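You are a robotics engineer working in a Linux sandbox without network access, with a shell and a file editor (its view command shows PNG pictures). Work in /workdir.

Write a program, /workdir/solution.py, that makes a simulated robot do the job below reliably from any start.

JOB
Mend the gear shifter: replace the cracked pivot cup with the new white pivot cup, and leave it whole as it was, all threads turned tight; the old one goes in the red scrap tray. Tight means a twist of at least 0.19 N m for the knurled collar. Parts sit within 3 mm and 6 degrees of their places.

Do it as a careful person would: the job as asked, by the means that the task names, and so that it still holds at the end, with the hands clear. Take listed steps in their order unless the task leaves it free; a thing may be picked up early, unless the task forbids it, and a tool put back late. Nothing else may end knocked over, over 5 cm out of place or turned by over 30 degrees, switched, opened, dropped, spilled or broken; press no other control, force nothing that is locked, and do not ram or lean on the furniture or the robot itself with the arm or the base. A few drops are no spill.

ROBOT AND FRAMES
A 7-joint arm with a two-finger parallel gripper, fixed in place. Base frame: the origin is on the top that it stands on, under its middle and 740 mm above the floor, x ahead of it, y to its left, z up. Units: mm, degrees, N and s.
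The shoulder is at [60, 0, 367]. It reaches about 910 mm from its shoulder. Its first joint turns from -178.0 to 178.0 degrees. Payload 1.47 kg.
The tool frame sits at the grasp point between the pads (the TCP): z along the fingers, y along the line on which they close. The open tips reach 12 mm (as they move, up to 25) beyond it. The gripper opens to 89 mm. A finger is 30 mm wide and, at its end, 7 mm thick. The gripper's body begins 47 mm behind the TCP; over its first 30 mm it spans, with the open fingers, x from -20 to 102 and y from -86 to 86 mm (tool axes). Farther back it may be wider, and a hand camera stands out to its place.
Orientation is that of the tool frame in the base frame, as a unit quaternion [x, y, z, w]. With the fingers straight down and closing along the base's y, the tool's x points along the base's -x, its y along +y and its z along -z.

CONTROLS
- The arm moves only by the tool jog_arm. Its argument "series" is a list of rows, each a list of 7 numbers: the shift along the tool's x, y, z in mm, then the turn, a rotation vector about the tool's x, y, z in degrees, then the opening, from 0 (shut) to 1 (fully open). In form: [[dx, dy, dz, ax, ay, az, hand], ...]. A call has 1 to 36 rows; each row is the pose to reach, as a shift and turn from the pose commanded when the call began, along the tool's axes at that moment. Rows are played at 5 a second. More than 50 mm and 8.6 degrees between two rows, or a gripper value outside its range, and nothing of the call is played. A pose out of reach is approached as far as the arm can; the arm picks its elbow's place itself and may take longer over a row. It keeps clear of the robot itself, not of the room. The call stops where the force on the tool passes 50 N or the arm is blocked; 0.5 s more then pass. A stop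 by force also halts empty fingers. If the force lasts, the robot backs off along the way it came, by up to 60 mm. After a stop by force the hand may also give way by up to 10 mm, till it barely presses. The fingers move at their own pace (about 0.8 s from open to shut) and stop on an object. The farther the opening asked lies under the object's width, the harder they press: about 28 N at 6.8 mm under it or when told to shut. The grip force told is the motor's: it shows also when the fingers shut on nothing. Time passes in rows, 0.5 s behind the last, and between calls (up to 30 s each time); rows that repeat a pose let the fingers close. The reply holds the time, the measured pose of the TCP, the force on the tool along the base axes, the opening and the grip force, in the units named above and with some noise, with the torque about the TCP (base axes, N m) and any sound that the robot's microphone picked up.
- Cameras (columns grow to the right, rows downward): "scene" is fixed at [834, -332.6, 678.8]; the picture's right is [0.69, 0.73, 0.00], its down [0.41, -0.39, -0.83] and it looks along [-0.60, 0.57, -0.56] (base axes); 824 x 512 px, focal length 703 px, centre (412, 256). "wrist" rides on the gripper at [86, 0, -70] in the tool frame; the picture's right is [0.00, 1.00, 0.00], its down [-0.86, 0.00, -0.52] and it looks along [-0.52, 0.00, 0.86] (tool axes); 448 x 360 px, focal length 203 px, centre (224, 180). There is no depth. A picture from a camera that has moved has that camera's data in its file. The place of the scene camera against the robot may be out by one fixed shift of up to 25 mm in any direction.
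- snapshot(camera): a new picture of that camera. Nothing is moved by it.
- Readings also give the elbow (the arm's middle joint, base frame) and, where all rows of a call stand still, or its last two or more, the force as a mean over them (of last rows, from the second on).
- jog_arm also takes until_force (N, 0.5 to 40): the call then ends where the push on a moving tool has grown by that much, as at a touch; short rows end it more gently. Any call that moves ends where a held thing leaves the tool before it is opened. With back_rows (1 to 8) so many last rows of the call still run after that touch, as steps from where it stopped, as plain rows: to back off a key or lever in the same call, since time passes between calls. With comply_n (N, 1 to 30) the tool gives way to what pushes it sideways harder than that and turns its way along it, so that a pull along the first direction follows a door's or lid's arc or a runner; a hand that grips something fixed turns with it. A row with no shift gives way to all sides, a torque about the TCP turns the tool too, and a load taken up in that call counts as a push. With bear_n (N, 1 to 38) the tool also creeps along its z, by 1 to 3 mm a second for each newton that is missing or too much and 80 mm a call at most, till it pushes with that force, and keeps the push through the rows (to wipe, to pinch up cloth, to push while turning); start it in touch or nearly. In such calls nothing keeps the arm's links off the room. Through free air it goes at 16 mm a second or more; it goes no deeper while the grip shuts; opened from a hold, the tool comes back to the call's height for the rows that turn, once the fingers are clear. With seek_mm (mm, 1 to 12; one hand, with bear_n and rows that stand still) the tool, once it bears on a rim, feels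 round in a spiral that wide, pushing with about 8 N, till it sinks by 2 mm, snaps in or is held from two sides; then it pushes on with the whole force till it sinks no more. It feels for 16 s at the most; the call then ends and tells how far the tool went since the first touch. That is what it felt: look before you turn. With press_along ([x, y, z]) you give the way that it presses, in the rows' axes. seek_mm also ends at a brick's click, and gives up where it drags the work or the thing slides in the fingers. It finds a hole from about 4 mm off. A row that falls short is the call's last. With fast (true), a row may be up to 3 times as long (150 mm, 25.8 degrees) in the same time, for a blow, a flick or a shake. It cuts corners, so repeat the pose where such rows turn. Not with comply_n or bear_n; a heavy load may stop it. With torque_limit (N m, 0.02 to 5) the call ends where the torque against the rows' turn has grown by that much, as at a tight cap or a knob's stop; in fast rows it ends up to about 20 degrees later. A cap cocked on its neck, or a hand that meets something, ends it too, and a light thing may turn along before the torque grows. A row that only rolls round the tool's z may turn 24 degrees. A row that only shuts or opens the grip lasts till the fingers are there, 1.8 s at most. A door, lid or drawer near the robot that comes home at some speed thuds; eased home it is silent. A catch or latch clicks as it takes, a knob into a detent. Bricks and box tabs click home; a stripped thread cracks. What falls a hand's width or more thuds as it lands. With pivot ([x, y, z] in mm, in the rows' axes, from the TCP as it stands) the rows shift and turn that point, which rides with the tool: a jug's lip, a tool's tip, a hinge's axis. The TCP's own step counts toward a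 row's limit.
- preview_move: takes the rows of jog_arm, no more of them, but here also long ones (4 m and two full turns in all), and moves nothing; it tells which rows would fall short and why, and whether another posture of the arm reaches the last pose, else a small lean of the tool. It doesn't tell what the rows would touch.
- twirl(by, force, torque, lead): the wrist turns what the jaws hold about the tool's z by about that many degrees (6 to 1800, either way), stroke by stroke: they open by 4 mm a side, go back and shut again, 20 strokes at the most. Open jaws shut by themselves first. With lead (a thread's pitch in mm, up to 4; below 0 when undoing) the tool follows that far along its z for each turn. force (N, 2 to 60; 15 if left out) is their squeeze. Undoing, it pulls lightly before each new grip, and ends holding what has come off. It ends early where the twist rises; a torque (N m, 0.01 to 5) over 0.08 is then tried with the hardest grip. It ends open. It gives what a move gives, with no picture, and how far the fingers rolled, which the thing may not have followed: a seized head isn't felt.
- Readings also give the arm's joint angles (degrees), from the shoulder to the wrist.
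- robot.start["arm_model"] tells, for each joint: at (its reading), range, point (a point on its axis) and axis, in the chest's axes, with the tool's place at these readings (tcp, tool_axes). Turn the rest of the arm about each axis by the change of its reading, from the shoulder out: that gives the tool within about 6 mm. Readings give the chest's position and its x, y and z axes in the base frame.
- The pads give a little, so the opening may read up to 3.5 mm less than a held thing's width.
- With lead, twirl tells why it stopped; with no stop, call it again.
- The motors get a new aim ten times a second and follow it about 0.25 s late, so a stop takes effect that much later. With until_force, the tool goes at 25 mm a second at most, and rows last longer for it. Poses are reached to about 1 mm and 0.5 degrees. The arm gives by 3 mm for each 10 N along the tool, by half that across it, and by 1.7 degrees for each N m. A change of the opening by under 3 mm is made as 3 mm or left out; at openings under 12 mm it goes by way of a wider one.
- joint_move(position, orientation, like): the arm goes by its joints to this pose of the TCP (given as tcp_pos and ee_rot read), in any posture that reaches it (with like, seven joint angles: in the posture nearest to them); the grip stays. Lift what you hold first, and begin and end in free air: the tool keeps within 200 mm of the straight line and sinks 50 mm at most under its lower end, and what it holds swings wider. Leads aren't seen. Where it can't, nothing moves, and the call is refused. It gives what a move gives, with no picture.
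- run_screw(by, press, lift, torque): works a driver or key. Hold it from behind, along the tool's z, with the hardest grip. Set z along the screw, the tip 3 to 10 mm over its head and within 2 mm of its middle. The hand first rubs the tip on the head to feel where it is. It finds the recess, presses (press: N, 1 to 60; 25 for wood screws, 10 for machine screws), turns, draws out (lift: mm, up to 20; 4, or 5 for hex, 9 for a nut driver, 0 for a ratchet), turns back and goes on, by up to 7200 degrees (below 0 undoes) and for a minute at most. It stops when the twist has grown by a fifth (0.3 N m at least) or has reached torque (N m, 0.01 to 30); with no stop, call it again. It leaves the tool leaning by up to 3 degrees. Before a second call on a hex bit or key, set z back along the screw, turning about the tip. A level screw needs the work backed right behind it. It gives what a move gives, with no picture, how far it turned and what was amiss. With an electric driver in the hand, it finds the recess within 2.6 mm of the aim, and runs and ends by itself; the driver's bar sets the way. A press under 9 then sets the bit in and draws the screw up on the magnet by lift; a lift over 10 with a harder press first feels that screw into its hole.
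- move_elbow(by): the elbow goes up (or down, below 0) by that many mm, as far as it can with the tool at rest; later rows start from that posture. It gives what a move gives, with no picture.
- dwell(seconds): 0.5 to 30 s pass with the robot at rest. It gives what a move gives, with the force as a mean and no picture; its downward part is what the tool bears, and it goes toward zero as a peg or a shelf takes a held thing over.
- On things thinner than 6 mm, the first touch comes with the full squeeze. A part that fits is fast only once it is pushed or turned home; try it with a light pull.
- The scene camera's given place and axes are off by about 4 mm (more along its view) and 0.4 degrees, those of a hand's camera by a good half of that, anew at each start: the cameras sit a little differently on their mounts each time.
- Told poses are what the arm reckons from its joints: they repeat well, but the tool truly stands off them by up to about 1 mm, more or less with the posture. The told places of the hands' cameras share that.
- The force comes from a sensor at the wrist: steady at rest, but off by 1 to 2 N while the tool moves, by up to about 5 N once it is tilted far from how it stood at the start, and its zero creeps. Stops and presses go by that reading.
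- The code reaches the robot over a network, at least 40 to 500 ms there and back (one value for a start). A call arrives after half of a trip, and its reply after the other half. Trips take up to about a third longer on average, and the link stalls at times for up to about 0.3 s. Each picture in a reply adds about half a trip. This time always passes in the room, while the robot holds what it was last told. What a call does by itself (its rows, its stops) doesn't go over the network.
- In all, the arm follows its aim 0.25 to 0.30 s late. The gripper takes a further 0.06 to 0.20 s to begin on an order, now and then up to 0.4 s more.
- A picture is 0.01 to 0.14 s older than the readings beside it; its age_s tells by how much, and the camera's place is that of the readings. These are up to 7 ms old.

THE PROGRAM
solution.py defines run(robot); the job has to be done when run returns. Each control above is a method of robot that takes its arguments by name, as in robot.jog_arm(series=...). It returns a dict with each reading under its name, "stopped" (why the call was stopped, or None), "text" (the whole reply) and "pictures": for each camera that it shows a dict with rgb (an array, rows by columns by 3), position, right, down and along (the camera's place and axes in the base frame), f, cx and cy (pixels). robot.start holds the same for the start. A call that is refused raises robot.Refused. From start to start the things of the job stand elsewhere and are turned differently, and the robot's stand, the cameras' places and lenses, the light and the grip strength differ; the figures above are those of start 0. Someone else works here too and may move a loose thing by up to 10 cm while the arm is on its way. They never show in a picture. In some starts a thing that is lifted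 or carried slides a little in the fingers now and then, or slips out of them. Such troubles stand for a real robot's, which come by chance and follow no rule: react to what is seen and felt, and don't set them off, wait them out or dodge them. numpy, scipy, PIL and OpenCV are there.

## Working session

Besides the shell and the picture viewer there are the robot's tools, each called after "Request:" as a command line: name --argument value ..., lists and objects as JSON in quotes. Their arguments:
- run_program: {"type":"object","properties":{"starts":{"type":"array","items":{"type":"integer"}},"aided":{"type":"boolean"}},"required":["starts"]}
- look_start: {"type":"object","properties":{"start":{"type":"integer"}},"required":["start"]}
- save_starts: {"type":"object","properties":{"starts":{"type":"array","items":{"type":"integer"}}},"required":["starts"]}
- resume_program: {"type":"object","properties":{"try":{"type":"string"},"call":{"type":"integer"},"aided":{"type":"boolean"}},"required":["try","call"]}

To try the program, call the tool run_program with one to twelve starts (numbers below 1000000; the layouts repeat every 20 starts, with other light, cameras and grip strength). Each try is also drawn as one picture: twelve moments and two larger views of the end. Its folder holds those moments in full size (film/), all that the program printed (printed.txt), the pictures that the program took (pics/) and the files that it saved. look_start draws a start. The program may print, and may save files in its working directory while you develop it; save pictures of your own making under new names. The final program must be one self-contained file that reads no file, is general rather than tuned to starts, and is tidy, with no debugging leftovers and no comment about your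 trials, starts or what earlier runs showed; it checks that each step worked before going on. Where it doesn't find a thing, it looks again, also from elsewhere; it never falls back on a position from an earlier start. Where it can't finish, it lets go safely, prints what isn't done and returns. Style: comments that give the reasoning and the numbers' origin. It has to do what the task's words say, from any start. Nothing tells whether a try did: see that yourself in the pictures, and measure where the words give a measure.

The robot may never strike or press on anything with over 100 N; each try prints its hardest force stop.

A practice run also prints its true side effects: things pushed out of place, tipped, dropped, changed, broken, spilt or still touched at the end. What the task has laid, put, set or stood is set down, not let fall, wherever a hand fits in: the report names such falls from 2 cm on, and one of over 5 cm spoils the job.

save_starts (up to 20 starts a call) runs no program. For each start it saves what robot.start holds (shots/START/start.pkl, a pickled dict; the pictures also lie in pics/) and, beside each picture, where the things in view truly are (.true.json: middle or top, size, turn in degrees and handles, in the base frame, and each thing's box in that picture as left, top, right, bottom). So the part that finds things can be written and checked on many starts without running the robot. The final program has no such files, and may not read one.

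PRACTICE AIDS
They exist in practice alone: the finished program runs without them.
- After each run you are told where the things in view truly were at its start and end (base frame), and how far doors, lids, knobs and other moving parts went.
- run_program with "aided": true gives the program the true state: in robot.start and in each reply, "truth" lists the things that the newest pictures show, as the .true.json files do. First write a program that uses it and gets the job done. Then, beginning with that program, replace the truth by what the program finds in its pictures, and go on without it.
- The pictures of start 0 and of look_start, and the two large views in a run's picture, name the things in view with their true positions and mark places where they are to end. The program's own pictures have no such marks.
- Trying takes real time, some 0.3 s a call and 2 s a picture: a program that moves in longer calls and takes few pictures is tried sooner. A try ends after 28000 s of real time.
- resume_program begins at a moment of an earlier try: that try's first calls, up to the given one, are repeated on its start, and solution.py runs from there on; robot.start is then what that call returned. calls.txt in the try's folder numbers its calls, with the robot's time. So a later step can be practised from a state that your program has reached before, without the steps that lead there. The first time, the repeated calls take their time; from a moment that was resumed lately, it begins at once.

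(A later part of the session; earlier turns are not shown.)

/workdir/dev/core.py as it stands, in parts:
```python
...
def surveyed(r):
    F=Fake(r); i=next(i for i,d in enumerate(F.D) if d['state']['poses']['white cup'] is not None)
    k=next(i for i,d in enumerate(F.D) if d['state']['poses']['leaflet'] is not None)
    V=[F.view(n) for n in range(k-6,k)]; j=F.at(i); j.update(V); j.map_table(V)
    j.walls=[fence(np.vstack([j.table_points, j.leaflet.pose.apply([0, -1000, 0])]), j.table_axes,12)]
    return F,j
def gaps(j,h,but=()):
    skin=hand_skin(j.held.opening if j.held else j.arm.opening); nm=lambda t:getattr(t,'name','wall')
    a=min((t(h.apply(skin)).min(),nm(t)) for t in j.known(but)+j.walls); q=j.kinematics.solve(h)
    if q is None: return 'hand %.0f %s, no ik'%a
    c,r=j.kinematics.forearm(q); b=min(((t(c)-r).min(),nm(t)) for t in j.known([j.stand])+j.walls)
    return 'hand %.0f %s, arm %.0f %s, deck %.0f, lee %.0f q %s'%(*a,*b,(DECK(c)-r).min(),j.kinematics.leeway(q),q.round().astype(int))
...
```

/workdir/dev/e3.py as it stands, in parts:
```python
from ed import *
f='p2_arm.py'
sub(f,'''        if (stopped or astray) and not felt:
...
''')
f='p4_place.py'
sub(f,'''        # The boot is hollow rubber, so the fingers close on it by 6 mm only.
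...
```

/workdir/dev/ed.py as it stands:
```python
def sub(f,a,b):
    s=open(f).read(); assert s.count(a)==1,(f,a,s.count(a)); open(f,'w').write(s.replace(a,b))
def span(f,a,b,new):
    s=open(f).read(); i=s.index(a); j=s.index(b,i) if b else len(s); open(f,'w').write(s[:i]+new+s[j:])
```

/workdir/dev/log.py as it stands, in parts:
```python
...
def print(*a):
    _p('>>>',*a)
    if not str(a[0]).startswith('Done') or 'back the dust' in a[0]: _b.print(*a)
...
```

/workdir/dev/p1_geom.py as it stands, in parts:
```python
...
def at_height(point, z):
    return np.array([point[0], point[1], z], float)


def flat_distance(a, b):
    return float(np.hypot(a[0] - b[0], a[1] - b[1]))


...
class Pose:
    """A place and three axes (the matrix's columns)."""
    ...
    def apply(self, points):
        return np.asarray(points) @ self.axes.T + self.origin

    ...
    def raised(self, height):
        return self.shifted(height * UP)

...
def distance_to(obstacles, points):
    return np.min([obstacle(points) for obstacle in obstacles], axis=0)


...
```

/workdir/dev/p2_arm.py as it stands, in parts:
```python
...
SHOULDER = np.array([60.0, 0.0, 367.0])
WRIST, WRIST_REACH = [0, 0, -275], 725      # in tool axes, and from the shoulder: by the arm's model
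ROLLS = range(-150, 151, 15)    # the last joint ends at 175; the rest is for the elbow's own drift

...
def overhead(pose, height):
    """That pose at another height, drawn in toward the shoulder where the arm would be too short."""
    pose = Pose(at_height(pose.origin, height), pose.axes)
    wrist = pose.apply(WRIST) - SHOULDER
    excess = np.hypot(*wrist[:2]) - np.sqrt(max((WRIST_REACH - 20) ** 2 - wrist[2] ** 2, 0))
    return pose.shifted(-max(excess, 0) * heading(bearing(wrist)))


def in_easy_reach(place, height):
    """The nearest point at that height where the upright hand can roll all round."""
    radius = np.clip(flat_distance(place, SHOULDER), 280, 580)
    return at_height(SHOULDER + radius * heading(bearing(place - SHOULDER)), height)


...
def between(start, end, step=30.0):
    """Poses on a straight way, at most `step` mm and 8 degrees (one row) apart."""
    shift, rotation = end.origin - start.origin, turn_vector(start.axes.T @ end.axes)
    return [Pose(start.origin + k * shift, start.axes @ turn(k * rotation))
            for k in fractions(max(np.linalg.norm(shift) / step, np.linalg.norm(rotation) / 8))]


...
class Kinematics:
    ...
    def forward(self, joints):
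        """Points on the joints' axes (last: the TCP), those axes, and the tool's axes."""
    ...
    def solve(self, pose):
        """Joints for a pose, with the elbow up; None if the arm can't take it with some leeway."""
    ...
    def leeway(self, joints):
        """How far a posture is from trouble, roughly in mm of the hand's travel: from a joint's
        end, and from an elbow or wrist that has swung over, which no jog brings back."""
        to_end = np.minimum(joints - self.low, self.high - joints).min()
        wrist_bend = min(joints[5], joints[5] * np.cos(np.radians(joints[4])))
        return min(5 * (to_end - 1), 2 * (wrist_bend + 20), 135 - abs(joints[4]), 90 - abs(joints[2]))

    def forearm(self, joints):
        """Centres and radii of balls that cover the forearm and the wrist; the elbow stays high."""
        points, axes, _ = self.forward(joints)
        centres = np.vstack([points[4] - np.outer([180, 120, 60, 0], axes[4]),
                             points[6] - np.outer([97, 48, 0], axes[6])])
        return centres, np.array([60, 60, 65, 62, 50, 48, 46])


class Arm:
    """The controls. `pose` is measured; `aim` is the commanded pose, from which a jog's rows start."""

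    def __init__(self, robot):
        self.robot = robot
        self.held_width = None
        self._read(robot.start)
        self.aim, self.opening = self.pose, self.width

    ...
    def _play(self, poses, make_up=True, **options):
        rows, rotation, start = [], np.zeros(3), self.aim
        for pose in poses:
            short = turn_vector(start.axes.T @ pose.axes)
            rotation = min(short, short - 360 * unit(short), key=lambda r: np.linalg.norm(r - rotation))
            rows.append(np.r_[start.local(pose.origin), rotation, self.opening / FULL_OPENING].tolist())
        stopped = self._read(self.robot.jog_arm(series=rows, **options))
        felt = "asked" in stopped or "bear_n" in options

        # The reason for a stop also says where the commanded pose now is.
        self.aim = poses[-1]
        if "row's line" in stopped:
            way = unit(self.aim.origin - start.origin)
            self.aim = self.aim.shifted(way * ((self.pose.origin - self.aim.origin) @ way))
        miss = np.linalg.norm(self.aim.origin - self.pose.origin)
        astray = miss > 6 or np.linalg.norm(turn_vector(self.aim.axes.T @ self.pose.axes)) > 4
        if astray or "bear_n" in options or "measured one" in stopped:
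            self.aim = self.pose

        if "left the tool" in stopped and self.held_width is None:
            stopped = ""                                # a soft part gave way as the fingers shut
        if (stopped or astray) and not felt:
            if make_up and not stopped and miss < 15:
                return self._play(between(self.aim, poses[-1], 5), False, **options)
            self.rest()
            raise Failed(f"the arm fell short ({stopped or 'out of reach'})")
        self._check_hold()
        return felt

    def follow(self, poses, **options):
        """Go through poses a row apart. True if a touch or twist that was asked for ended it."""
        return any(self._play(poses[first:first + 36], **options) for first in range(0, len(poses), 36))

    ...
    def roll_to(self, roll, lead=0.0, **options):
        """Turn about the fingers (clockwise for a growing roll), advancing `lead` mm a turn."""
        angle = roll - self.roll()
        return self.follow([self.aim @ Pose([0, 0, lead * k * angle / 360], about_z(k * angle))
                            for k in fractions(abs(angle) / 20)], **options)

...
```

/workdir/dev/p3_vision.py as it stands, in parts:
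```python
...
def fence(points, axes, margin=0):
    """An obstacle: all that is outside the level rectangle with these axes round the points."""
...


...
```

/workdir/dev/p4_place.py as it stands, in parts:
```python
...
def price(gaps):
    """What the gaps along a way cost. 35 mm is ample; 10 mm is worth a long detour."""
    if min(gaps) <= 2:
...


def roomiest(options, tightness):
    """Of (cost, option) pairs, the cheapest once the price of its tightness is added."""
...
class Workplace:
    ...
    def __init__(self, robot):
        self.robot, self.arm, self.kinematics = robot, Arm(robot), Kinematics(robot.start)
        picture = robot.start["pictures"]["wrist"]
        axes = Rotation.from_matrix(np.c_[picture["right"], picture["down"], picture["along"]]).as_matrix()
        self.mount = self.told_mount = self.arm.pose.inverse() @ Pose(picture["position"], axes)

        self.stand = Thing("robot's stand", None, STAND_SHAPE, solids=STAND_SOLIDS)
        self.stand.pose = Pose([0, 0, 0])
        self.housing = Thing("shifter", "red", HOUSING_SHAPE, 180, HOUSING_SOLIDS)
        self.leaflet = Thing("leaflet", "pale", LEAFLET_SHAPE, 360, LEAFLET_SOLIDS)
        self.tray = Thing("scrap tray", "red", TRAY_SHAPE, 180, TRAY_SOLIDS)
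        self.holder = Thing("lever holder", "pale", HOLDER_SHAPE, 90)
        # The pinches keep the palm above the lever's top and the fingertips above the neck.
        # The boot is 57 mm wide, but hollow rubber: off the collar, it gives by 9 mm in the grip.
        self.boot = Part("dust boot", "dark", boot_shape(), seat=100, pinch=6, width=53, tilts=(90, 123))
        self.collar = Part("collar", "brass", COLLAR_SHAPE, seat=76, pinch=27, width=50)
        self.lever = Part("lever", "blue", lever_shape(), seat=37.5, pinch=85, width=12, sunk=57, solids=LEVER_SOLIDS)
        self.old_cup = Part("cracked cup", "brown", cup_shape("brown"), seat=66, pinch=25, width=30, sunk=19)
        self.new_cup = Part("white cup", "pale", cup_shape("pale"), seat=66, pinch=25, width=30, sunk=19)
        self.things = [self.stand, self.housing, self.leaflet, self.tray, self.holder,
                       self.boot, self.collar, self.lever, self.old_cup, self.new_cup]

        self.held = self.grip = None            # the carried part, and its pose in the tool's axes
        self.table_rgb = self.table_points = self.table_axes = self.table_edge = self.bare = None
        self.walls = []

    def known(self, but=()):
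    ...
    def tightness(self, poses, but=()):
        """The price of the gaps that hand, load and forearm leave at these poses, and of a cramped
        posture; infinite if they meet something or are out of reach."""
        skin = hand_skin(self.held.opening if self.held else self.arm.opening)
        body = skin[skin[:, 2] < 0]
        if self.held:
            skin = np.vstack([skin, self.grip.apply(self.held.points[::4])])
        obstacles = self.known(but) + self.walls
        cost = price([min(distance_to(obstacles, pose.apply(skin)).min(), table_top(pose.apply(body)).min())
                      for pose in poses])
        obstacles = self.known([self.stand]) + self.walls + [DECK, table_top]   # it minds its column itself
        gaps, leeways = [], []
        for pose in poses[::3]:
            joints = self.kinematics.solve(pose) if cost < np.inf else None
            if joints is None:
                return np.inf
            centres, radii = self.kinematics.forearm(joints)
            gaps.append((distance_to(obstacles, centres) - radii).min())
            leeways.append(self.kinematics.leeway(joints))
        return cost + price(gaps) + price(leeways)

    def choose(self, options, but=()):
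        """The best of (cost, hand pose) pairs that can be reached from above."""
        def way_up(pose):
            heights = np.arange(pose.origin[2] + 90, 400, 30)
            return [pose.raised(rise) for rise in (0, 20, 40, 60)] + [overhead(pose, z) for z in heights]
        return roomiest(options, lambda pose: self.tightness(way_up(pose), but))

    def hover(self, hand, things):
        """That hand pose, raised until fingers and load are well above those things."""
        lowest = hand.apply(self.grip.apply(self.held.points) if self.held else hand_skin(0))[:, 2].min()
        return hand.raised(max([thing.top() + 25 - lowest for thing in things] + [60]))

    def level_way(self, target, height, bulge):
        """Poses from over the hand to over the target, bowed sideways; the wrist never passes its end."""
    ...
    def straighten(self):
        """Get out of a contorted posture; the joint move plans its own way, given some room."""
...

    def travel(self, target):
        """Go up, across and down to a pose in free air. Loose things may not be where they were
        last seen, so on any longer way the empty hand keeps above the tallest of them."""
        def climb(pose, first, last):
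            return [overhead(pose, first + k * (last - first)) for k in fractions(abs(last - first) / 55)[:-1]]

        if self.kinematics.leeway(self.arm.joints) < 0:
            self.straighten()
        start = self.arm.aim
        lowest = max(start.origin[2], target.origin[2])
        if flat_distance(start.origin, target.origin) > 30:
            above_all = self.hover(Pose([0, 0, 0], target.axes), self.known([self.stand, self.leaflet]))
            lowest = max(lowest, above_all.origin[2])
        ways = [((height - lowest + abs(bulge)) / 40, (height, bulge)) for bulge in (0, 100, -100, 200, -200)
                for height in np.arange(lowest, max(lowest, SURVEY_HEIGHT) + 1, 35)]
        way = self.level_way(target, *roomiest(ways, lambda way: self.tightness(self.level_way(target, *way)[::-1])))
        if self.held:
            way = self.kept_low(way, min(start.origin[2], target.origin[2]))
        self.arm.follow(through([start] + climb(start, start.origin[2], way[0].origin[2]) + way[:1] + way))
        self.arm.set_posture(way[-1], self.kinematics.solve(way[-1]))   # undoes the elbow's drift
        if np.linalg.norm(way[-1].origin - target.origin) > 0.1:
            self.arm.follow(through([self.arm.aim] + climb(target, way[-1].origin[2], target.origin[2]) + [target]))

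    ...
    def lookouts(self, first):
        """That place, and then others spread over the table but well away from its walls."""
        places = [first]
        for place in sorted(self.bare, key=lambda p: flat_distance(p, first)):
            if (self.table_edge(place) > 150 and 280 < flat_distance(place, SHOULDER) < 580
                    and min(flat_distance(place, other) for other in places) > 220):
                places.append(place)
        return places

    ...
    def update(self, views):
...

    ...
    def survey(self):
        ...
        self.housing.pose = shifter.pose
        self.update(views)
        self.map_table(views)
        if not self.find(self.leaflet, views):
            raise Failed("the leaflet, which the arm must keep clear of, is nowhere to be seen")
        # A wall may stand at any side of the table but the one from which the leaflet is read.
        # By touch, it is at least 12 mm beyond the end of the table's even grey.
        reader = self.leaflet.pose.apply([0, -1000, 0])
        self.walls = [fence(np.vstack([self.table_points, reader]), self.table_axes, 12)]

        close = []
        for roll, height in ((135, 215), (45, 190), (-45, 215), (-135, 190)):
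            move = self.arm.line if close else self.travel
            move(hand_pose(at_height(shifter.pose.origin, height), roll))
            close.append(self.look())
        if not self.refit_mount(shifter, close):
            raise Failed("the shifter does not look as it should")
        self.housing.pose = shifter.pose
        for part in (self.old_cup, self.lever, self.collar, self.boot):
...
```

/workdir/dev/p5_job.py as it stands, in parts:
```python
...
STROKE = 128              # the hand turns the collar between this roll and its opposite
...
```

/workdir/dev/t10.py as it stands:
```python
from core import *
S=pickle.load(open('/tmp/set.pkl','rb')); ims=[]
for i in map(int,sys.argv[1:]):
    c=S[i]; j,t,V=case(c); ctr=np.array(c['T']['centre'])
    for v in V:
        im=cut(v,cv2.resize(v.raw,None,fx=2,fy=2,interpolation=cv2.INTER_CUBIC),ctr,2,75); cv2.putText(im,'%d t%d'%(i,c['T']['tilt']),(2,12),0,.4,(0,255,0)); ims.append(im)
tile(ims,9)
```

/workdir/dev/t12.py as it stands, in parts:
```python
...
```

View /workdir/dev/a.png

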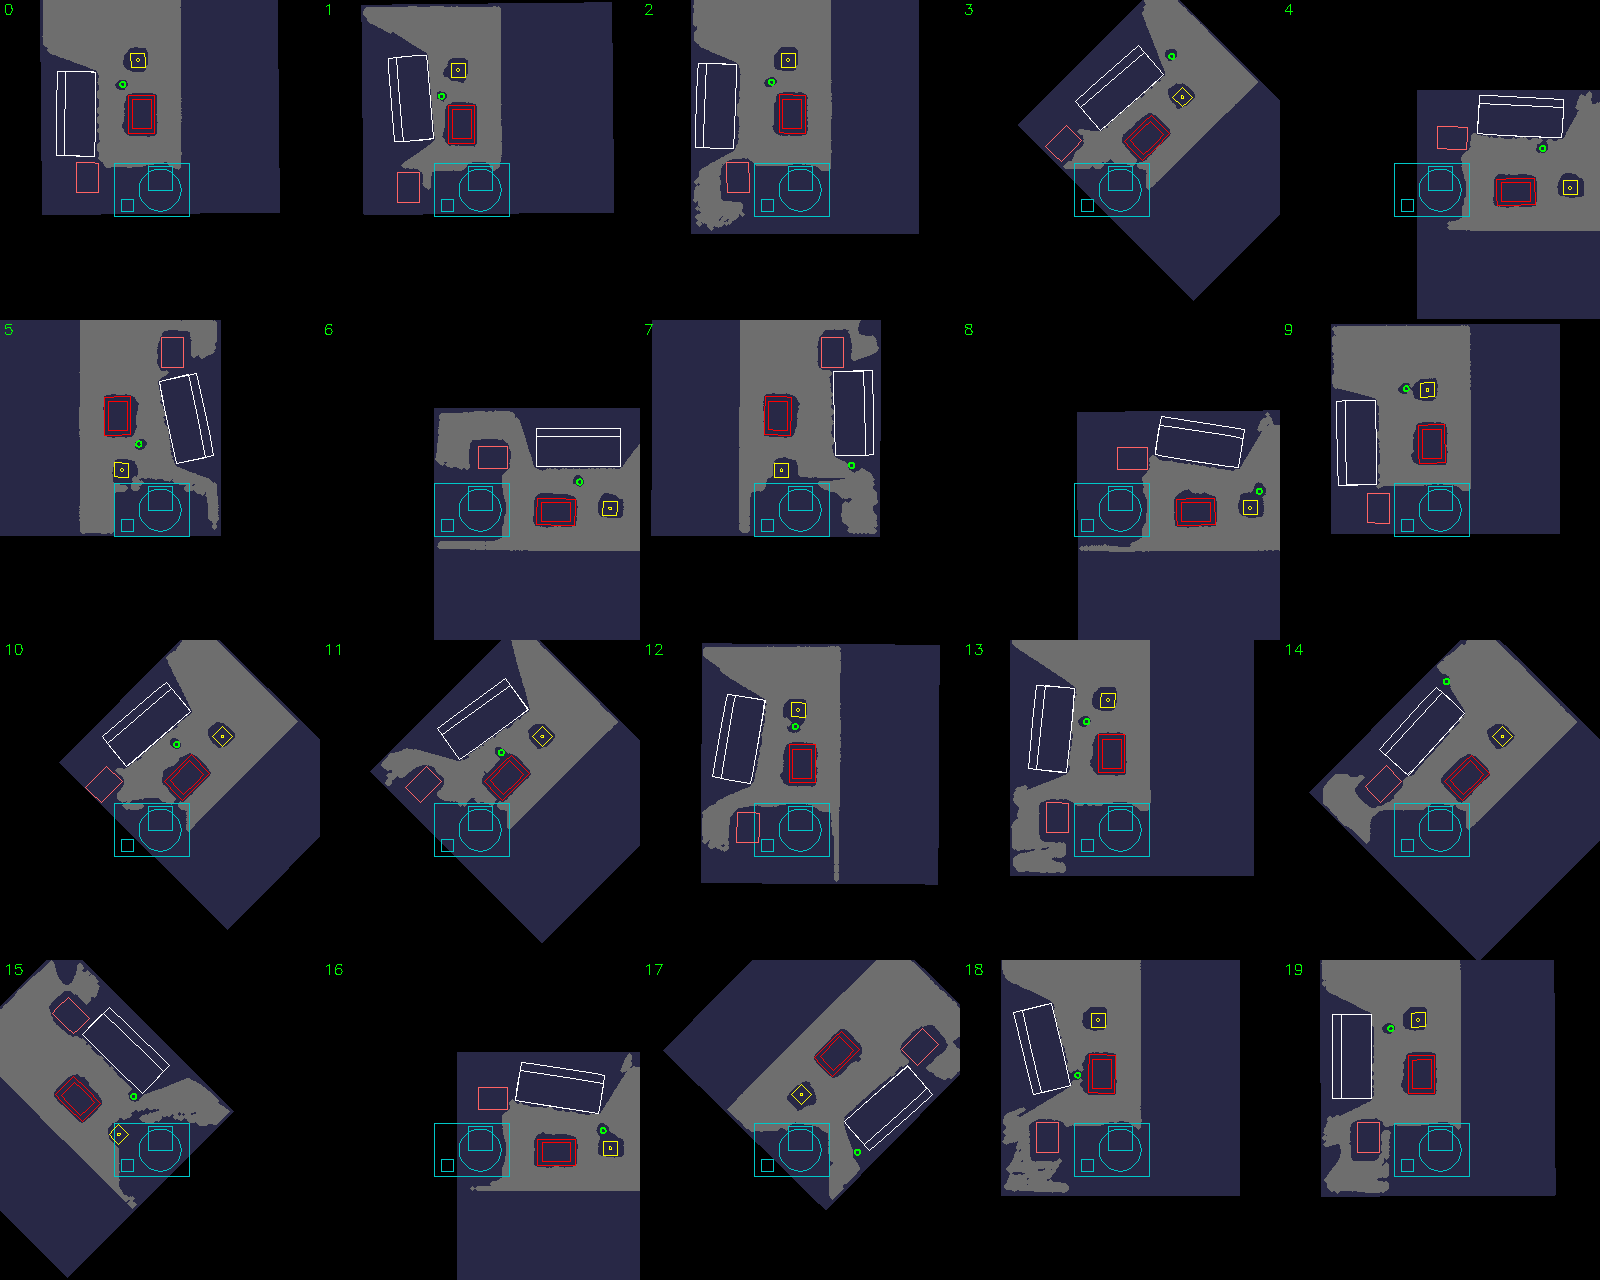

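```bash
cd /workdir/dev; mkdir -p old/v17; cp p[1-5]*.py old/v17/; python3 - <<'E'
from ed import *
sub('p2_arm.py','''    """The nearest point at that height where the upright hand can roll all round."""
    radius = np.clip(flat_distance(place, SHOULDER), 280, 580)''','''    """The nearest point at that height where the upright hand can roll all round and the elbow
    stays over the robot's own stand."""
    radius = np.clip(flat_distance(place, SHOULDER), 340, 580)''')
span('p2_arm.py','    def forearm(self','class Arm','''    def balls(self, joints):
        """Centres and radii of balls that cover the elbow (first), the forearm and the wrist."""
        points, axes, _ = self.forward(joints)
        centres = np.vstack([points[2], points[4] - np.outer([180, 120, 60, 0], axes[4]),
                             points[6] - np.outer([97, 48, 0], axes[6])])
        return centres, np.array([78, 60, 60, 65, 62, 50, 48, 46])


''')
span('p4_place.py','        gaps, leeways = [], []','    def choose(','''        gaps, leeways, overhangs = [], [], []
        for pose in poses[::3]:
            joints = self.kinematics.solve(pose) if cost < np.inf else None
            if joints is None:
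                return np.inf
            centres, radii = self.kinematics.balls(joints)
            gaps.append((distance_to(obstacles, centres) - radii)[1:].min())
            leeways.append(self.kinematics.leeway(joints))
            overhangs.append(max(radii[0] - self.elbow_room(centres[0]), 0) if self.walls else 0)
        return cost + price(gaps) + price(leeways) + np.max(overhangs) + np.mean(overhangs)

''')
sub('p4_place.py','''        """The price of the gaps that hand, load and forearm leave at these poses, and of a cramped
        posture; infinite if they meet something or are out of reach."""''','''        """The price of the gaps that hand, load and forearm leave at these poses (infinite if they
        meet something or are out of reach), of a cramped posture, and of an elbow that swings out
        behind the robot, where the camera can't tell how far off the wall is."""''')
sub('p4_place.py','''        self.walls = []
''','''        self.walls, self.elbow_room = [], None
''')
sub('p4_place.py','''        self.walls = [fence(np.vstack([self.table_points, reader]), self.table_axes, 12)]
''','''        self.walls = [fence(np.vstack([self.table_points, reader]), self.table_axes, 12)]
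        self.elbow_room = fence(np.vstack([self.table_points, reader, self.stand.points]), self.table_axes, 12)
''')
sub('p4_place.py','280 < flat_distance(place, SHOULDER) < 580','340 < flat_distance(place, SHOULDER) < 580')
sub('core.py',"    return F,j\n","    j.elbow_room=fence(np.vstack([j.table_points, j.leaflet.pose.apply([0, -1000, 0]),j.stand.points]), j.table_axes,12)\n    return F,j\n")
sub('core.py',"c,r=j.kinematics.forearm(q);","c,r=j.kinematics.balls(q); c,r=c[1:],r[1:];")
E
cat > sim.py <<'E'
# kinematic dry run of the whole job on surveyed layouts: reports elbow overhang along all rows
from core import *
class DryArm(Arm):
    def __init__(s,j):
        s.j=j; a=j.arm; s.__dict__.update({k:v for k,v in a.__dict__.items()}); s.rec=[]
    def _go(s,p):
        s.aim=s.pose=p; s.height=p.origin[2]; q=s.j.kinematics.solve(p)
        if q is not None: s.joints=q
        return q
    def _play(s,poses,make_up=True,**o):
        for p in poses[::2]+poses[-1:]:
            q=s._go(p)
            if q is None: s.rec.append((-1,p.origin)); continue
            c,r=s.j.kinematics.balls(q); s.rec.append((r[0]-s.j.elbow_room(c[0]),p.origin,c[0]))
        s.width=s.opening
        return False
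    def set_posture(s,p,q): s._go(p); return True
    def grip(s,w): s.opening=0; s.width=s.held_width=w; return True
    def rest(s,t=1): pass
seen=pickle.load(open('/tmp/seen.pkl','rb'))
for s in map(int,sys.argv[1:]) if sys.argv[1:] else range(20):
    F,j=surveyed(seen[s]); j.arm=DryArm(j); j.held=None
    for p in (j.old_cup,j.lever,j.collar,j.boot): p.pose=Pose(at_height(j.housing.pose.origin,p.seat))
    j.sight=lambda t:True; j.search=lambda t:None; j.unscrew=lambda:j.arm.roll_to(-STROKE); j.screw=lambda:None
    o=[]; t=time.time()
    for f,p in ((j.remove,j.boot),(j.remove,j.collar),(j.remove,j.lever),(j.scrap,j.old_cup),(j.install,j.new_cup),(j.install,j.lever),(j.install,j.collar),(j.install,j.boot)):
        j.arm.rec=[]
        try: f(p)
        except Failed as e: o.append('FAIL '+str(e)); break
        m=max(j.arm.rec,key=lambda r:r[0]); o.append('%.0f'%m[0]+('@%s e%s'%(m[1].round().astype(int),m[2][:2].round().astype(int)) if m[0]>5 else '')+'!'*any(len(r)==2 for r in j.arm.rec))
    print(s,*o,'%.0fs'%(time.time()-t),flush=True)
E
python3 sim.py 0 1 2 3 4 5 6 7 8 9 > /tmp/a.txt & python3 sim.py 10 11 12 13 14 15 16 17 18 19 > /tmp/b.txt; wait; cat /tmp/a.txt /tmp/b.txt
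```

```text
0 -42 -29 -24 -61 -82 -36 -29 -42 10s
1 4 16@[330  90 238] e[-81 -47] 11@[330  90 230] e[-76 -46] -24 -36 8@[330  90 225] e[-73 -45] 16@[330  90 238] e[-81 -47] 4 20s
2 -101 -88 -83 -85 -143 -95 -88 -101 8s
3 -46 -35 -31 -18 -87 -41 -35 -46 15s
4 -100 -84 -113 -87 -81 -126 -118 -84 13s
5 -154 -121 -22 -10 FAIL the white cup could not be stood up 14s
6 -131 -119 -114 -55 -52 -126 -119 -131 14s
7 -127 -97 -67 -89 -55 -89 -87 -127 18s
8 -124 -120 -115 -76 -50 -127 -120 -122 13s
9 23@[330  41 217] e[-87 -22] 36@[330  40 238] e[-100  -24] 28@[330  40 225] e[-92 -23] -5 -18 28@[330  40 225] e[-92 -23] 36@[330  40 238] e[-100  -24] 23@[330  40 217] e[-87 -22] 26s
10 -46 -36 -32 -22 -87 -42 -36 -46 14s
11 -46 -36 -32 -17 -88 -42 -36 -46 10s
12 -93 -81 -76 -12 -110 -88 -81 -93 12s
13 -111 -98 -93 -95 -153 -106 -98 -111 7s
14 -110 -99 -96 -81 -151 -106 -99 -110 17s
15 -198 -156 -112 -128 -32 -128 -127 -198 16s
16 -132 -91 -56 -59 -46 -127 -77 -132 13s
17 -261 -236 -220 -223 -86 -240 -238 -261 25s
18 -125 -113 -108 -145 -143 -120 -113 -125 9s
19 -126 -114 -109 -146 -166 -121 -114 -126 7s
```

```bash
cd /workdir/dev; cat >> sim.py <<'E'
E
sed -i 's|^seen=pickle.load|if os.environ.get("V"):\n    _rm=roomiest\n    def roomiest(o,g):\n        b=_rm(o,g); print("   PLAN",(b.origin.round().tolist(),"roll %.0f"%roll_of(b),yaw_and_lean(b.axes)[1].round().tolist()) if isinstance(b,Pose) else [round(x) for x in b],"tight %.0f"%g(b)); return b\nseen=pickle.load|' sim.py; V=1 python3 sim.py 5; grep -n "PLAN\|>>>\|  > " ../runs/017_start145/log.txt | sed -n 1,70p
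```

```text
5 -154 -121 -22 -10 FAIL the white cup could not be stood up 14s
2:   PLAN [480, 0] tight 0 0.0s
17:   PLAN [480, 0] tight 0 0.0s
33:  > find leaflet
35:   PLAN [480, 0] tight 0 0.0s
48:  > find scrap tray
50:  > find lever holder
52:  > find white cup
54:>>> Done: find the shifter, the white cup and the tray.
55:  > pick dust boot
57:   PLAN ([470.0, 210.1, 126.0], 'roll 0', [0.0, 0.0, 0.0]) tight 0 0.1s
58:   PLAN [217, 0] tight 0 0.1s
68:  > park
69:   PLAN ([669.8, 109.1, 26.0], 'roll 0', [0.0, 0.0, 0.0]) tight 0 0.1s
70:   PLAN [252, 0] tight 0 0.1s
73:  > lower
76:  > let_go dust boot
83:>>> Done: take off the dust boot.
84:  > pick collar
86:   PLAN ([470.0, 210.1, 123.0], 'roll 0', [0.0, 0.0, 0.0]) tight 0 0.1s
87:   PLAN [217, 0] tight 1 0.0s
96:  > unscrew
142:  > park
143:   PLAN ([289.8, 309.1, 47.0], 'roll 0', [0.0, 0.0, 0.0]) tight 0 0.1s
144:   PLAN [273, 0] tight 0 0.1s
147:  > lower
150:  > let_go collar
156:>>> Done: unscrew the collar.
157:  > pick lever
159:   PLAN ([470.0, 210.1, 142.5], 'roll 0', [0.0, 0.0, 0.0]) tight 0 0.1s
160:   PLAN [252, 0] tight 0 0.1s
173:  > park
174:   PLAN ([199.9, 190.6, 109.0], 'roll 0', [0.0, 0.0, 0.0]) tight 6 0.4s
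175:   PLAN ([199.9, 190.6, 109.0], 'roll 0', [0.0, 0.0, 0.0]) tight 6 0.4s
176:   PLAN [260, 0] tight 0 0.1s
183:  > lower
186:  > let_go lever
193:>>> Done: lift out the lever with its seat ring.
194:  > pick cracked cup
196:   PLAN ([470.0, 210.1, 111.0], 'roll 0', [0.0, 0.0, 0.0]) tight 0 0.1s
197:   PLAN [218, 0] tight 0 0.1s
208:   PLAN ([765.6, -60.3, 49.0], 'roll 0', [0.0, 0.0, 0.0]) tight 10 3.3s
209:   PLAN [202, 0] tight 0 0.1s
216:  > lower
219:  > let_go cracked cup
225:>>> Done: put the cracked cup in the scrap tray.
226:  > pick white cup
228:   PLAN ([329.9, 105.1, 45.0], 'roll 0', [0.0, 0.0, 0.0]) tight 0 0.5s
229:   PLAN [253, 0] tight 0 0.2s
242:   PLAN ([470.0, 210.1, 111.0], 'roll 0', [0.0, 0.0, 0.0]) tight 0 0.1s
243:   PLAN [202, 0] tight 0 0.0s
247:  > lower
250:  > let_go white cup
256:>>> Done: put in the white cup.
257:  > pick lever
259:   PLAN ([199.6, 189.1, 109.0], 'roll 0', [0.0, 0.0, 0.0]) tight 7 0.4s
260:   PLAN [218, 0] tight 0 0.1s
273:   PLAN ([470.0, 210.1, 142.5], 'roll 0', [0.0, 0.0, 0.0]) tight 0 0.0s
274:   PLAN [260, 0] tight 0 0.1s
278:  > lower
283:>>> Attempt 1 failed: the lever caught on its way down.
284:  > regroup
286:  > park
287:   PLAN ([200.0, 190.1, 109.0], 'roll 0', [0.0, 0.0, 0.0]) tight 6 0.4s
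288:   PLAN ([200.0, 190.1, 109.0], 'roll 0', [0.0, 0.0, 0.0]) tight 6 0.4s
289:   PLAN [263, 0] tight 0 0.1s
297:  > lower
302:>>> Attempt 2 failed: the lever caught on its way down.
303:  > regroup
305:  > park
306:   PLAN ([199.9, 190.4, 109.0], 'roll 0', [0.0, 0.0, 0.0]) tight 6 0.4s
```

```bash
cd /workdir/dev; sed -i 's|^seen=pickle.load|    import core; core.roomiest=roomiest\nseen=pickle.load|' sim.py; V=1 python3 sim.py 5 | tail -32
```

```text
   PLAN ([290.0, 309.0, 47.0], 'roll 0', [0.0, 0.0, 0.0]) tight 0
   PLAN [273, 0] tight 0
   PLAN ([470.0, 210.0, 142.0], 'roll 0', [0.0, 0.0, 0.0]) tight 0
   PLAN [252, 0] tight 0
   PLAN ([200.0, 191.0, 109.0], 'roll 0', [0.0, 0.0, 0.0]) tight 17
   PLAN ([200.0, 191.0, 109.0], 'roll 0', [0.0, 0.0, 0.0]) tight 17
   PLAN [225, 0] tight 3
   PLAN ([470.0, 210.0, 111.0], 'roll 0', [0.0, 0.0, 0.0]) tight 0
   PLAN [218, 0] tight 0
   PLAN ([766.0, -60.0, 49.0], 'roll 0', [0.0, 0.0, 0.0]) tight 10
   PLAN [202, 0] tight 0
   PLAN ([335.0, 104.0, 44.0], 'roll 29', [0.0, -15.0, -0.0]) tight 2
   PLAN [256, 0] tight 0
   PLAN ([395.0, 50.0, 44.0], 'roll 0', [0.0, -15.0, -0.0]) tight 0
   PLAN [202, 0] tight 0
   PLAN ([395.0, 50.0, 44.0], 'roll 0', [-0.0, -15.0, 0.0]) tight 0
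   PLAN [104, 0] tight 0
   PLAN ([395.0, 50.0, 44.0], 'roll 0', [-0.0, -15.0, 0.0]) tight 0
   PLAN [104, 0] tight 0
   PLAN ([395.0, 50.0, 44.0], 'roll 0', [-0.0, -15.0, 0.0]) tight 0
   PLAN [104, 0] tight 0
   PLAN ([395.0, 50.0, 44.0], 'roll 0', [-0.0, -15.0, 0.0]) tight 0
   PLAN [104, 0] tight 0
   PLAN ([395.0, 50.0, 44.0], 'roll 0', [-0.0, -15.0, 0.0]) tight 0
   PLAN [104, 0] tight 0
   PLAN ([395.0, 50.0, 44.0], 'roll 0', [-0.0, -15.0, 0.0]) tight 0
   PLAN [104, 0] tight 0
   PLAN ([395.0, 50.0, 44.0], 'roll 0', [-0.0, -15.0, 0.0]) tight 0
   PLAN [104, 0] tight 0
   PLAN ([395.0, 50.0, 44.0], 'roll 0', [-0.0, -15.0, 0.0]) tight 0
   PLAN [104, 0] tight 0
5 -154 -121 -22 -10 FAIL the white cup could not be stood up 15s
```

```bash
cd /workdir/dev; python3 - <<'E'
from ed import *
span('p4_place.py','        gaps, leeways, overhangs = [], [], []','    def hover(','''        gaps, leeways = [], []
        for pose in poses[::3]:
            joints = self.kinematics.solve(pose) if cost < np.inf else None
            if joints is None:
                return np.inf
            centres, radii = self.kinematics.forearm(joints)
            gaps.append((distance_to(obstacles, centres) - radii).min())
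            leeways.append(self.kinematics.leeway(joints))
        return cost + price(gaps) + price(leeways)

    def overhang(self, poses):
        """The price of an elbow that swings out behind the robot's stand, as it does when the hand
        is near and high. A wall may be close there, and the camera can't tell how close."""
        postures = [self.kinematics.solve(pose) for pose in poses if self.walls and flat_distance(pose.origin, SHOULDER) < 400]
        beyond = [max(ELBOW_RADIUS - self.elbow_room(self.kinematics.elbow(joints)), 0)
                  for joints in postures if joints is not None]
        return max(beyond, default=0) + sum(beyond) / len(poses)

    def choose(self, options, but=()):
        """The best of (cost, hand pose) pairs that can be reached from above."""
        def tightness(pose):
            near = [pose.raised(rise) for rise in (0, 20, 40, 60)]
            above = [overhead(pose, z) for z in np.arange(pose.origin[2] + 90, 400, 30)]
            return self.tightness(near + above, but) + self.overhang(near[::3])
        return roomiest(options, tightness)

''')
sub('p4_place.py','''        """The price of the gaps that hand, load and forearm leave at these poses (infinite if they
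        meet something or are out of reach), of a cramped posture, and of an elbow that swings out
        behind the robot, where the camera can't tell how far off the wall is."""''','''        """The price of the gaps that hand, load and forearm leave at these poses, and of a cramped
        posture; infinite if they meet something or are out of reach."""''')
span('p2_arm.py','    def balls(self','class Arm','''    def elbow(self, joints):
        return self.forward(joints)[0][2]

    def forearm(self, joints):
        """Centres and radii of balls that cover the forearm and the wrist."""
        points, axes, _ = self.forward(joints)
        centres = np.vstack([points[4] - np.outer([180, 120, 60, 0], axes[4]),
                             points[6] - np.outer([97, 48, 0], axes[6])])
        return centres, np.array([60, 60, 65, 62, 50, 48, 46])


''')
sub('p2_arm.py','ROLLS = range','ELBOW_RADIUS = 78\nROLLS = range')
sub('p4_place.py','''        if self.kinematics.leeway(self.arm.joints) < 0:
            self.straighten()
''','''        def tightness(height_and_bulge):
            poses = self.level_way(target, *height_and_bulge)[::-1]
            return self.tightness(poses) + self.overhang(poses[::2])

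        if self.kinematics.leeway(self.arm.joints) < 0:
            self.straighten()
''')
sub('p4_place.py','''roomiest(ways, lambda way: self.tightness(self.level_way(target, *way)[::-1])))''','''roomiest(ways, tightness))''')
sub('core.py',"c,r=j.kinematics.balls(q); c,r=c[1:],r[1:];","c,r=j.kinematics.forearm(q);")
sub('sim.py',"c,r=s.j.kinematics.balls(q); s.rec.append((r[0]-s.j.elbow_room(c[0]),p.origin,c[0]))","c=s.j.kinematics.elbow(q); s.rec.append((78-s.j.elbow_room(c),p.origin,c))")
E
python3 sim.py 0 1 2 3 4 5 6 7 8 9 > /tmp/a.txt & python3 sim.py 10 11 12 13 14 15 16 17 18 19 > /tmp/b.txt; wait; cat /tmp/a.txt /tmp/b.txt
```

```text
0 -42 -29 -24 -61 -82 -36 -29 -42 7s
1 7@[330  90 222] e[-72 -44] 16@[330  90 238] e[-81 -47] 8@[330  90 225] e[-73 -45] -24 -36 8@[330  90 225] e[-73 -45] 16@[330  90 238] e[-81 -47] 4 23s
2 -101 -88 -83 -85 -143 -95 -88 -101 8s
3 -46 -35 -31 -18 -87 -41 -35 -46 17s
4 -100 -84 -113 -87 -81 -126 -118 -84 14s
5 -154 -121 -22 -10 -30 -10 -105 -154 13s
6 -131 -119 -114 -55 -52 -126 -119 -131 15s
7 -127 -97 -67 -89 -55 -89 -87 -127 20s
8 -124 -120 -115 -76 -50 -127 -120 -122 16s
9 23@[330  41 217] e[-87 -22] 36@[330  40 238] e[-100  -24] 28@[330  40 225] e[-92 -23] -5 -18 28@[330  40 225] e[-92 -23] 36@[330  40 238] e[-100  -24] 23@[330  40 217] e[-87 -22] 35s
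10 -46 -36 -32 -22 -87 -42 -36 -46 14s
11 -46 -36 -32 -17 -88 -42 -36 -46 11s
12 -93 -81 -76 -12 -110 -88 -81 -93 14s
13 -111 -98 -93 -95 -153 -106 -98 -111 8s
14 -110 -99 -96 -81 -151 -106 -99 -110 19s
15 -198 -156 -112 -128 -26 -128 -127 -198 15s
16 -132 -91 -56 -59 -46 -127 -77 -132 16s
17 -261 -236 -220 -223 -86 -240 -238 -261 34s
18 -125 -113 -108 -145 -143 -120 -113 -125 10s
19 -126 -114 -109 -146 -166 -121 -114 -126 8s
```

```bash
cd /workdir/dev; python3 - <<'E'
from ed import *
sub('p2_arm.py','''                return self._play(between(self.aim, poses[-1], 5), False, **options)
            self.rest()
''','''                return self._play(between(self.aim, poses[-1], 5), False, **options)
            if make_up and "blocked" in stopped:
                self._retreat([start] + poses)
            self.rest()
''')
sub('p2_arm.py','''    def follow(self, poses''','''    def _retreat(self, way):
        """Go back a little along a way that was blocked, so that nothing stays pressed."""
        here = np.argmin([np.linalg.norm(pose.origin - self.pose.origin) for pose in way])
        self._play(between(self.aim, way[max(here - 2, 0)], 10), False)

    def follow(self, poses''')
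E
python3 mkset.py | cut -c1-170
```

```text
0 012_start55 lever 22 3 [55.0, 351.0, 64.0] 0 | True [55.3, 351.0, 0.0] tilt 0.0 yaw 25
1 014_start100 collar 19 4 [485.0, 219.0, 25.0] 90 | True [502.3, 223.7, 24.8] tilt 90.0 yaw -165
2 014_start100 collar 26 5 [384.0, 228.0, 18.0] 180 | True [384.0, 227.6, 0.0] tilt 0.0 yaw 1
3 014_start100 lever 32 4 [650.0, 110.0, 68.0] 0 | True [650.3, 109.5, 4.1] tilt 0.0 yaw 14
4 014_start100 cracked cup 41 4 [239.0, 209.0, 15.0] 0 | True [238.7, 209.0, 0.0] tilt 0.0 yaw 11
5 014_start100 white cup 51 4 [529.0, 183.0, 15.0] 0 | True [528.9, 182.8, 0.0] tilt 0.0 yaw -6
6 014_start100 collar 64 4 [264.0, 232.0, 18.0] 0 | True [263.5, 232.5, 0.0] tilt 0.0 yaw -2
7 014_start101 dust boot 17 4 [330.0, 90.0, 121.0] 0 | True [329.4, 90.2, 116.2] tilt 180.0 yaw 2
8 014_start101 dust boot 27 4 [474.0, -54.0, 21.0] 180 | True [474.4, -54.8, 42.0] tilt 180.0 yaw 4
9 014_start101 white cup 43 5 [342.0, 98.0, 99.0] 0 | True [327.3, 94.4, 97.9] tilt 90.0 yaw 15
10 014_start101 white cup 50 6 [342.0, 98.0, 99.0] 0 | True [327.8, 93.3, 97.7] tilt 90.0 yaw 19
11 014_start101 white cup 59 4 [379.0, -32.0, 15.0] 90 | True [387.7, -19.8, 15.1] tilt 90.0 yaw -125
12 014_start101 lever 71 4 [460.0, 111.0, 13.0] 86 | True [376.8, 96.4, 14.7] tilt 90.0 yaw 17
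13 014_start101 lever 76 4 [460.0, 111.0, 13.0] 86 | False [376.8, 96.4, 14.7] tilt 90.0 yaw 17
14 014_start102 dust boot 17 4 [376.0, 209.0, 21.0] 0 | True [375.8, 209.3, 0.0] tilt 0.0 yaw -0
15 014_start102 lever 27 4 [551.0, 42.0, 13.0] 88 | True [492.5, 46.8, 14.7] tilt 90.0 yaw -6
16 014_start102 lever 39 4 [762.0, 144.0, 12.0] 96 | False [650.5, 60.0, 4.0] tilt 0.0 yaw 141
17 014_start102 lever 46 4 [762.0, 144.0, 12.0] 96 | False [650.5, 60.0, 4.0] tilt 0.0 yaw 141
18 014_start103 dust boot 17 4 [578.0, -686.0, -719.0] 180 | False [294.0, -228.9, 0.0] tilt 0.0 yaw 0
19 014_start103 dust boot 32 5 [578.0, -686.0, -719.0] 180 | False [294.0, -228.9, 0.0] tilt 0.0 yaw 0
20 014_start104 dust boot 17 4 [180.0, -290.0, 20.0] 122 | True [162.6, -288.7, 32.3] tilt 123.0 yaw -7
21 014_start104 dust boot 23 4 [158.0, -683.0, 20.0] 122 | True [161.4, -701.4, 32.3] tilt 123.0 yaw 98
22 014_start104 cracked cup 35 4 [268.0, -79.0, 19.0] 0 | True [268.5, -79.1, 4.4] tilt 0.0 yaw 6
23 014_start104 white cup 53 4 [-9.0, -377.0, 92.0] 49 | True [-23.4, -375.7, 94.3] tilt 90.0 yaw -14
24 014_start104 white cup 63 5 [-9.0, -377.0, 92.0] 49 | False [-20.9, -375.3, 94.3] tilt 90.0 yaw -7
25 014_start104 white cup 91 4 [165.0, -441.0, 15.0] 0 | True [151.0, -447.5, 15.1] tilt 90.0 yaw 21
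26 014_start104 white cup 96 4 [165.0, -441.0, 15.0] 0 | True [164.9, -442.1, 0.0] tilt 0.0 yaw 5
27 014_start104 dust boot 111 4 [152.0, -561.0, 21.0] 0 | True [151.5, -561.0, 0.0] tilt 0.0 yaw 0
28 014_start105 white cup 31 6 [473.0, 210.0, 94.0] 116 | True [473.8, 226.6, 90.5] tilt 90.0 yaw -92
29 014_start105 white cup 39 7 [473.0, 210.0, 94.0] 116 | True [485.1, 208.4, 95.4] tilt 105.8 yaw 177
30 014_start106 dust boot 17 4 [-115.0, -571.0, 21.0] 0 | True [-114.6, -570.9, 0.0] tilt 0.0 yaw 3
31 014_start106 white cup 47 13 [199.0, -442.0, 15.0] 0 | True [200.6, -441.8, 29.0] tilt 180.0 yaw -0
32 014_start106 white cup 62 13 [-134.0, -374.0, 15.0] 90 | True [-127.4, -361.1, 15.1] tilt 90.0 yaw -118
33 014_start106 lever 74 4 [-7.0, -490.0, 38.0] 58 | False [-1.9, -487.8, 0.0] tilt 0.0 yaw 0
34 014_start106 lever 81 4 [-7.0, -490.0, 38.0] 58 | False [-1.9, -487.8, 0.0] tilt 0.0 yaw 0
35 014_start107 dust boot 17 4 [743.0, 74.0, 20.0] 122 | False [553.6, 68.1, 0.0] tilt 0.0 yaw 0
36 014_start107 dust boot 24 4 [743.0, 74.0, 20.0] 122 | True [725.8, 77.8, 32.3] tilt 123.0 yaw -13
37 014_start107 dust boot 30 4 [564.0, -78.0, 20.0] 122 | True [581.7, -78.6, 32.3] tilt 123.0 yaw 177
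38 014_start107 lever 41 4 [672.0, 90.0, 64.0] 0 | True [671.7, 89.8, 0.0] tilt 0.0 yaw -11
39 014_start107 cracked cup 46 4 [797.0, -124.0, 19.0] 90 | True [811.0, -123.9, 19.4] tilt 90.0 yaw -177
40 014_start107 cracked cup 58 4 [442.0, -20.0, 15.0] 90 | True [442.8, -5.0, 15.1] tilt 90.0 yaw -90
41 014_start109 dust boot 17 4 [337.0, 216.0, 20.0] 122 | True [324.4, 203.4, 32.3] tilt 123.0 yaw 44
42 014_start109 dust boot 23 4 [457.0, 203.0, 21.0] 0 | True [457.1, 202.8, 0.0] tilt 0.0 yaw 0
43 014_start109 dust boot 49 4 [366.0, 192.0, 20.0] 122 | True [368.9, 209.7, 32.3] tilt 123.0 yaw -97
44 014_start109 dust boot 55 4 [427.0, 168.0, 20.0] 122 | True [410.5, 163.4, 32.3] tilt 123.0 yaw 15
45 014_start109 dust boot 61 4 [488.0, 200.0, 21.0] 0 | True [488.6, 200.0, 0.0] tilt 0.0 yaw -0
46 014_start112 cracked cup 28 4 [330.0, -10.0, 81.0] 0 | True [329.6, -9.7, 66.6] tilt 0.0 yaw 0
47 014_start112 white cup 48 13 [326.0, -9.0, 92.0] 47 | False [330.2, -9.8, 66.0] tilt 0.0 yaw 0
48 014_start112 white cup 64 13 [326.0, -9.0, 92.0] 47 | False [330.2, -9.8, 66.0] tilt 0.0 yaw 0
49 014_start114 lever 22 5 [549.0, -389.0, 13.0] 88 | True [509.5, -352.7, 14.7] tilt 90.0 yaw -42
50 014_start114 lever 28 4 [594.0, -433.0, 12.0] 96 | False [521.5, -372.3, 0.0] tilt 0.0 yaw 0
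51 014_start114 lever 45 4 [594.0, -433.0, 12.0] 96 | False [521.5, -372.3, 0.0] tilt 0.0 yaw 0
52 014_start118 collar 21 4 [540.0, 231.0, 18.0] 0 | True [540.4, 231.8, 0.0] tilt 0.0 yaw -0
53 014_start118 cracked cup 33 4 [59.0, 361.0, 19.0] 0 | True [59.5, 361.5, 4.2] tilt 0.0 yaw 4
54 014_start118 white cup 46 6 [378.0, 91.0, 94.0] 66 | True [379.2, 104.2, 88.0] tilt 90.0 yaw -105
55 015_start123 white cup 29 4 [673.0, -332.0, 15.0] 0 | True [673.8, -331.4, 0.0] tilt 0.0 yaw 4
56 015_start124 cracked cup 30 4 [-39.0, -515.0, 15.0] 0 | True [-38.8, -514.5, 0.0] tilt 0.0 yaw -4
57 015_start135 lever 23 4 [55.0, 348.0, 64.0] 0 | True [54.6, 347.7, 0.0] tilt 0.0 yaw 25
58 015_start70 white cup 29 4 [435.0, -163.0, 15.0] 0 | True [434.9, -162.9, 1.4] tilt 0.0 yaw 6
59 017_start137 lever 23 4 [360.0, -303.0, 64.0] 0 | True [360.8, -303.1, 0.0] tilt 0.0 yaw -21
60 017_start145 lever 36 4 [201.0, 189.0, 68.0] 0 | True [201.3, 189.2, 3.8] tilt 0.0 yaw 16
61 017_start146 dust boot 40 4 [-37.0, -511.0, 20.0] 122 | True [-51.3, -501.1, 31.1] tilt 123.0 yaw -33
62 017_start146 dust boot 46 4 [-125.0, -559.0, 21.0] 0 | True [-124.0, -559.4, 0.0] tilt 0.0 yaw 6
63 017_start147 lever 23 4 [430.0, -71.0, 64.0] 0 | True [430.0, -70.9, 0.0] tilt 0.0 yaw -25
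64 017_start147 cracked cup 43 13 [572.0, -71.0, 15.0] 0 | True [572.1, -71.0, 0.0] tilt 0.0 yaw 9
65 017_start147 white cup 63 13 [181.0, -218.0, 15.0] 0 | True [192.4, -227.0, 15.1] tilt 90.0 yaw 140
66 017_start147 white cup 88 7 [651.0, 137.0, 15.0] 90 | True [654.4, 122.9, 15.1] tilt 90.0 yaw 101
67 017_start147 white cup 101 11 [650.0, 132.0, 15.0] 0 | True [650.3, 132.4, 0.0] tilt 0.0 yaw -1
68 017_start155 lever 23 4 [54.0, 351.0, 64.0] 0 | True [53.9, 351.5, 0.0] tilt 0.0 yaw 26
69 017_start155 collar 38 4 [59.0, 350.0, 18.0] 0 | True [58.6, 350.5, 0.0] tilt 0.0 yaw -2
70 017_start155 collar 45 4 [-23.0, 351.0, 18.0] 0 | True [-22.7, 351.9, 0.0] tilt 0.0 yaw 3
71 017_start157 lever 23 4 [361.0, -304.0, 64.0] 0 | True [361.3, -304.7, 0.0] tilt 0.0 yaw -20
```

```bash
cd /workdir/dev; python3 t12.py 2 7 9 10 25 31 > /tmp/a.txt 2>&1 & cd /workdir/dev; python3 t12.py 65 23 28 47 54 > /tmp/b.txt 2>&1; wait; cat /tmp/a.txt /tmp/b.txt; python3 t10.py 2 7 9 10 25 31 65 23 28 47 54 12 13 15 16 33 49 50
```

```text
2 collar T 180 loc 0 q 0.76 | e0.83 m0.84 t180 d1 | e0.70 m0.84 t0 d0 | e0.40 m0.73 t32 d1 0.7 2.3s
7 dust boot T 0 loc 1 q 0.80 | e0.83 m0.75 t0 d1 | e0.57 m0.73 t16 d3 | e0.37 m0.61 t34 d2 0.4 1.0s
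9 white cup T 0 loc 1 q 0.68 | e0.85 m0.44 t1 d1 | e0.63 m0.43 t178 d3 | e0.57 m0.44 t98 d1 0.8 2.1s
10 white cup T 0 loc 2 q 0.50 | e0.85 m0.38 t0 d0 | e0.66 m0.38 t177 d0 | e0.56 m0.38 t86 d1 0.9 1.9s
25 white cup T 0 loc 1 q 0.82 | e0.93 m0.67 t0 d1 | e0.67 m0.68 t178 d2 | e0.56 m0.62 t86 d2 1.3 1.8s
31 white cup T 0 loc 3 q 0.73 | e0.81 m0.65 t180 d2 | e0.81 m0.66 t2 d2 | e0.62 m0.30 t82 d9 0.8 1.3s
65 white cup T 0 loc 17 q 0.40 | e0.69 m0.75 t1 d3 | e0.60 m0.68 t19 d5 | e0.58 m0.65 t161 d5 0.8 1.3s
23 white cup T 49 loc 4 q 0.38 | e0.78 m0.58 t49 d1 | e0.70 m0.57 t130 d1 | e0.47 m0.45 t86 d3 0.7 2.2s
28 white cup T 116 loc 2 q 0.39 | e0.87 m0.57 t114 d1 | e0.77 m0.56 t70 d1 | e0.49 m0.45 t55 d3 0.8 2.7s
47 white cup T 47 loc 6 q 0.42 | e0.82 m0.55 t47 d1 | e0.74 m0.54 t132 d1 | e0.49 m0.47 t94 d5 0.7 2.5s
54 white cup T 66 loc 5 q 0.37 | e0.85 m0.59 t66 d0 | e0.80 m0.59 t113 d0 | e0.45 m0.44 t90 d3 0.7 1.9s
```

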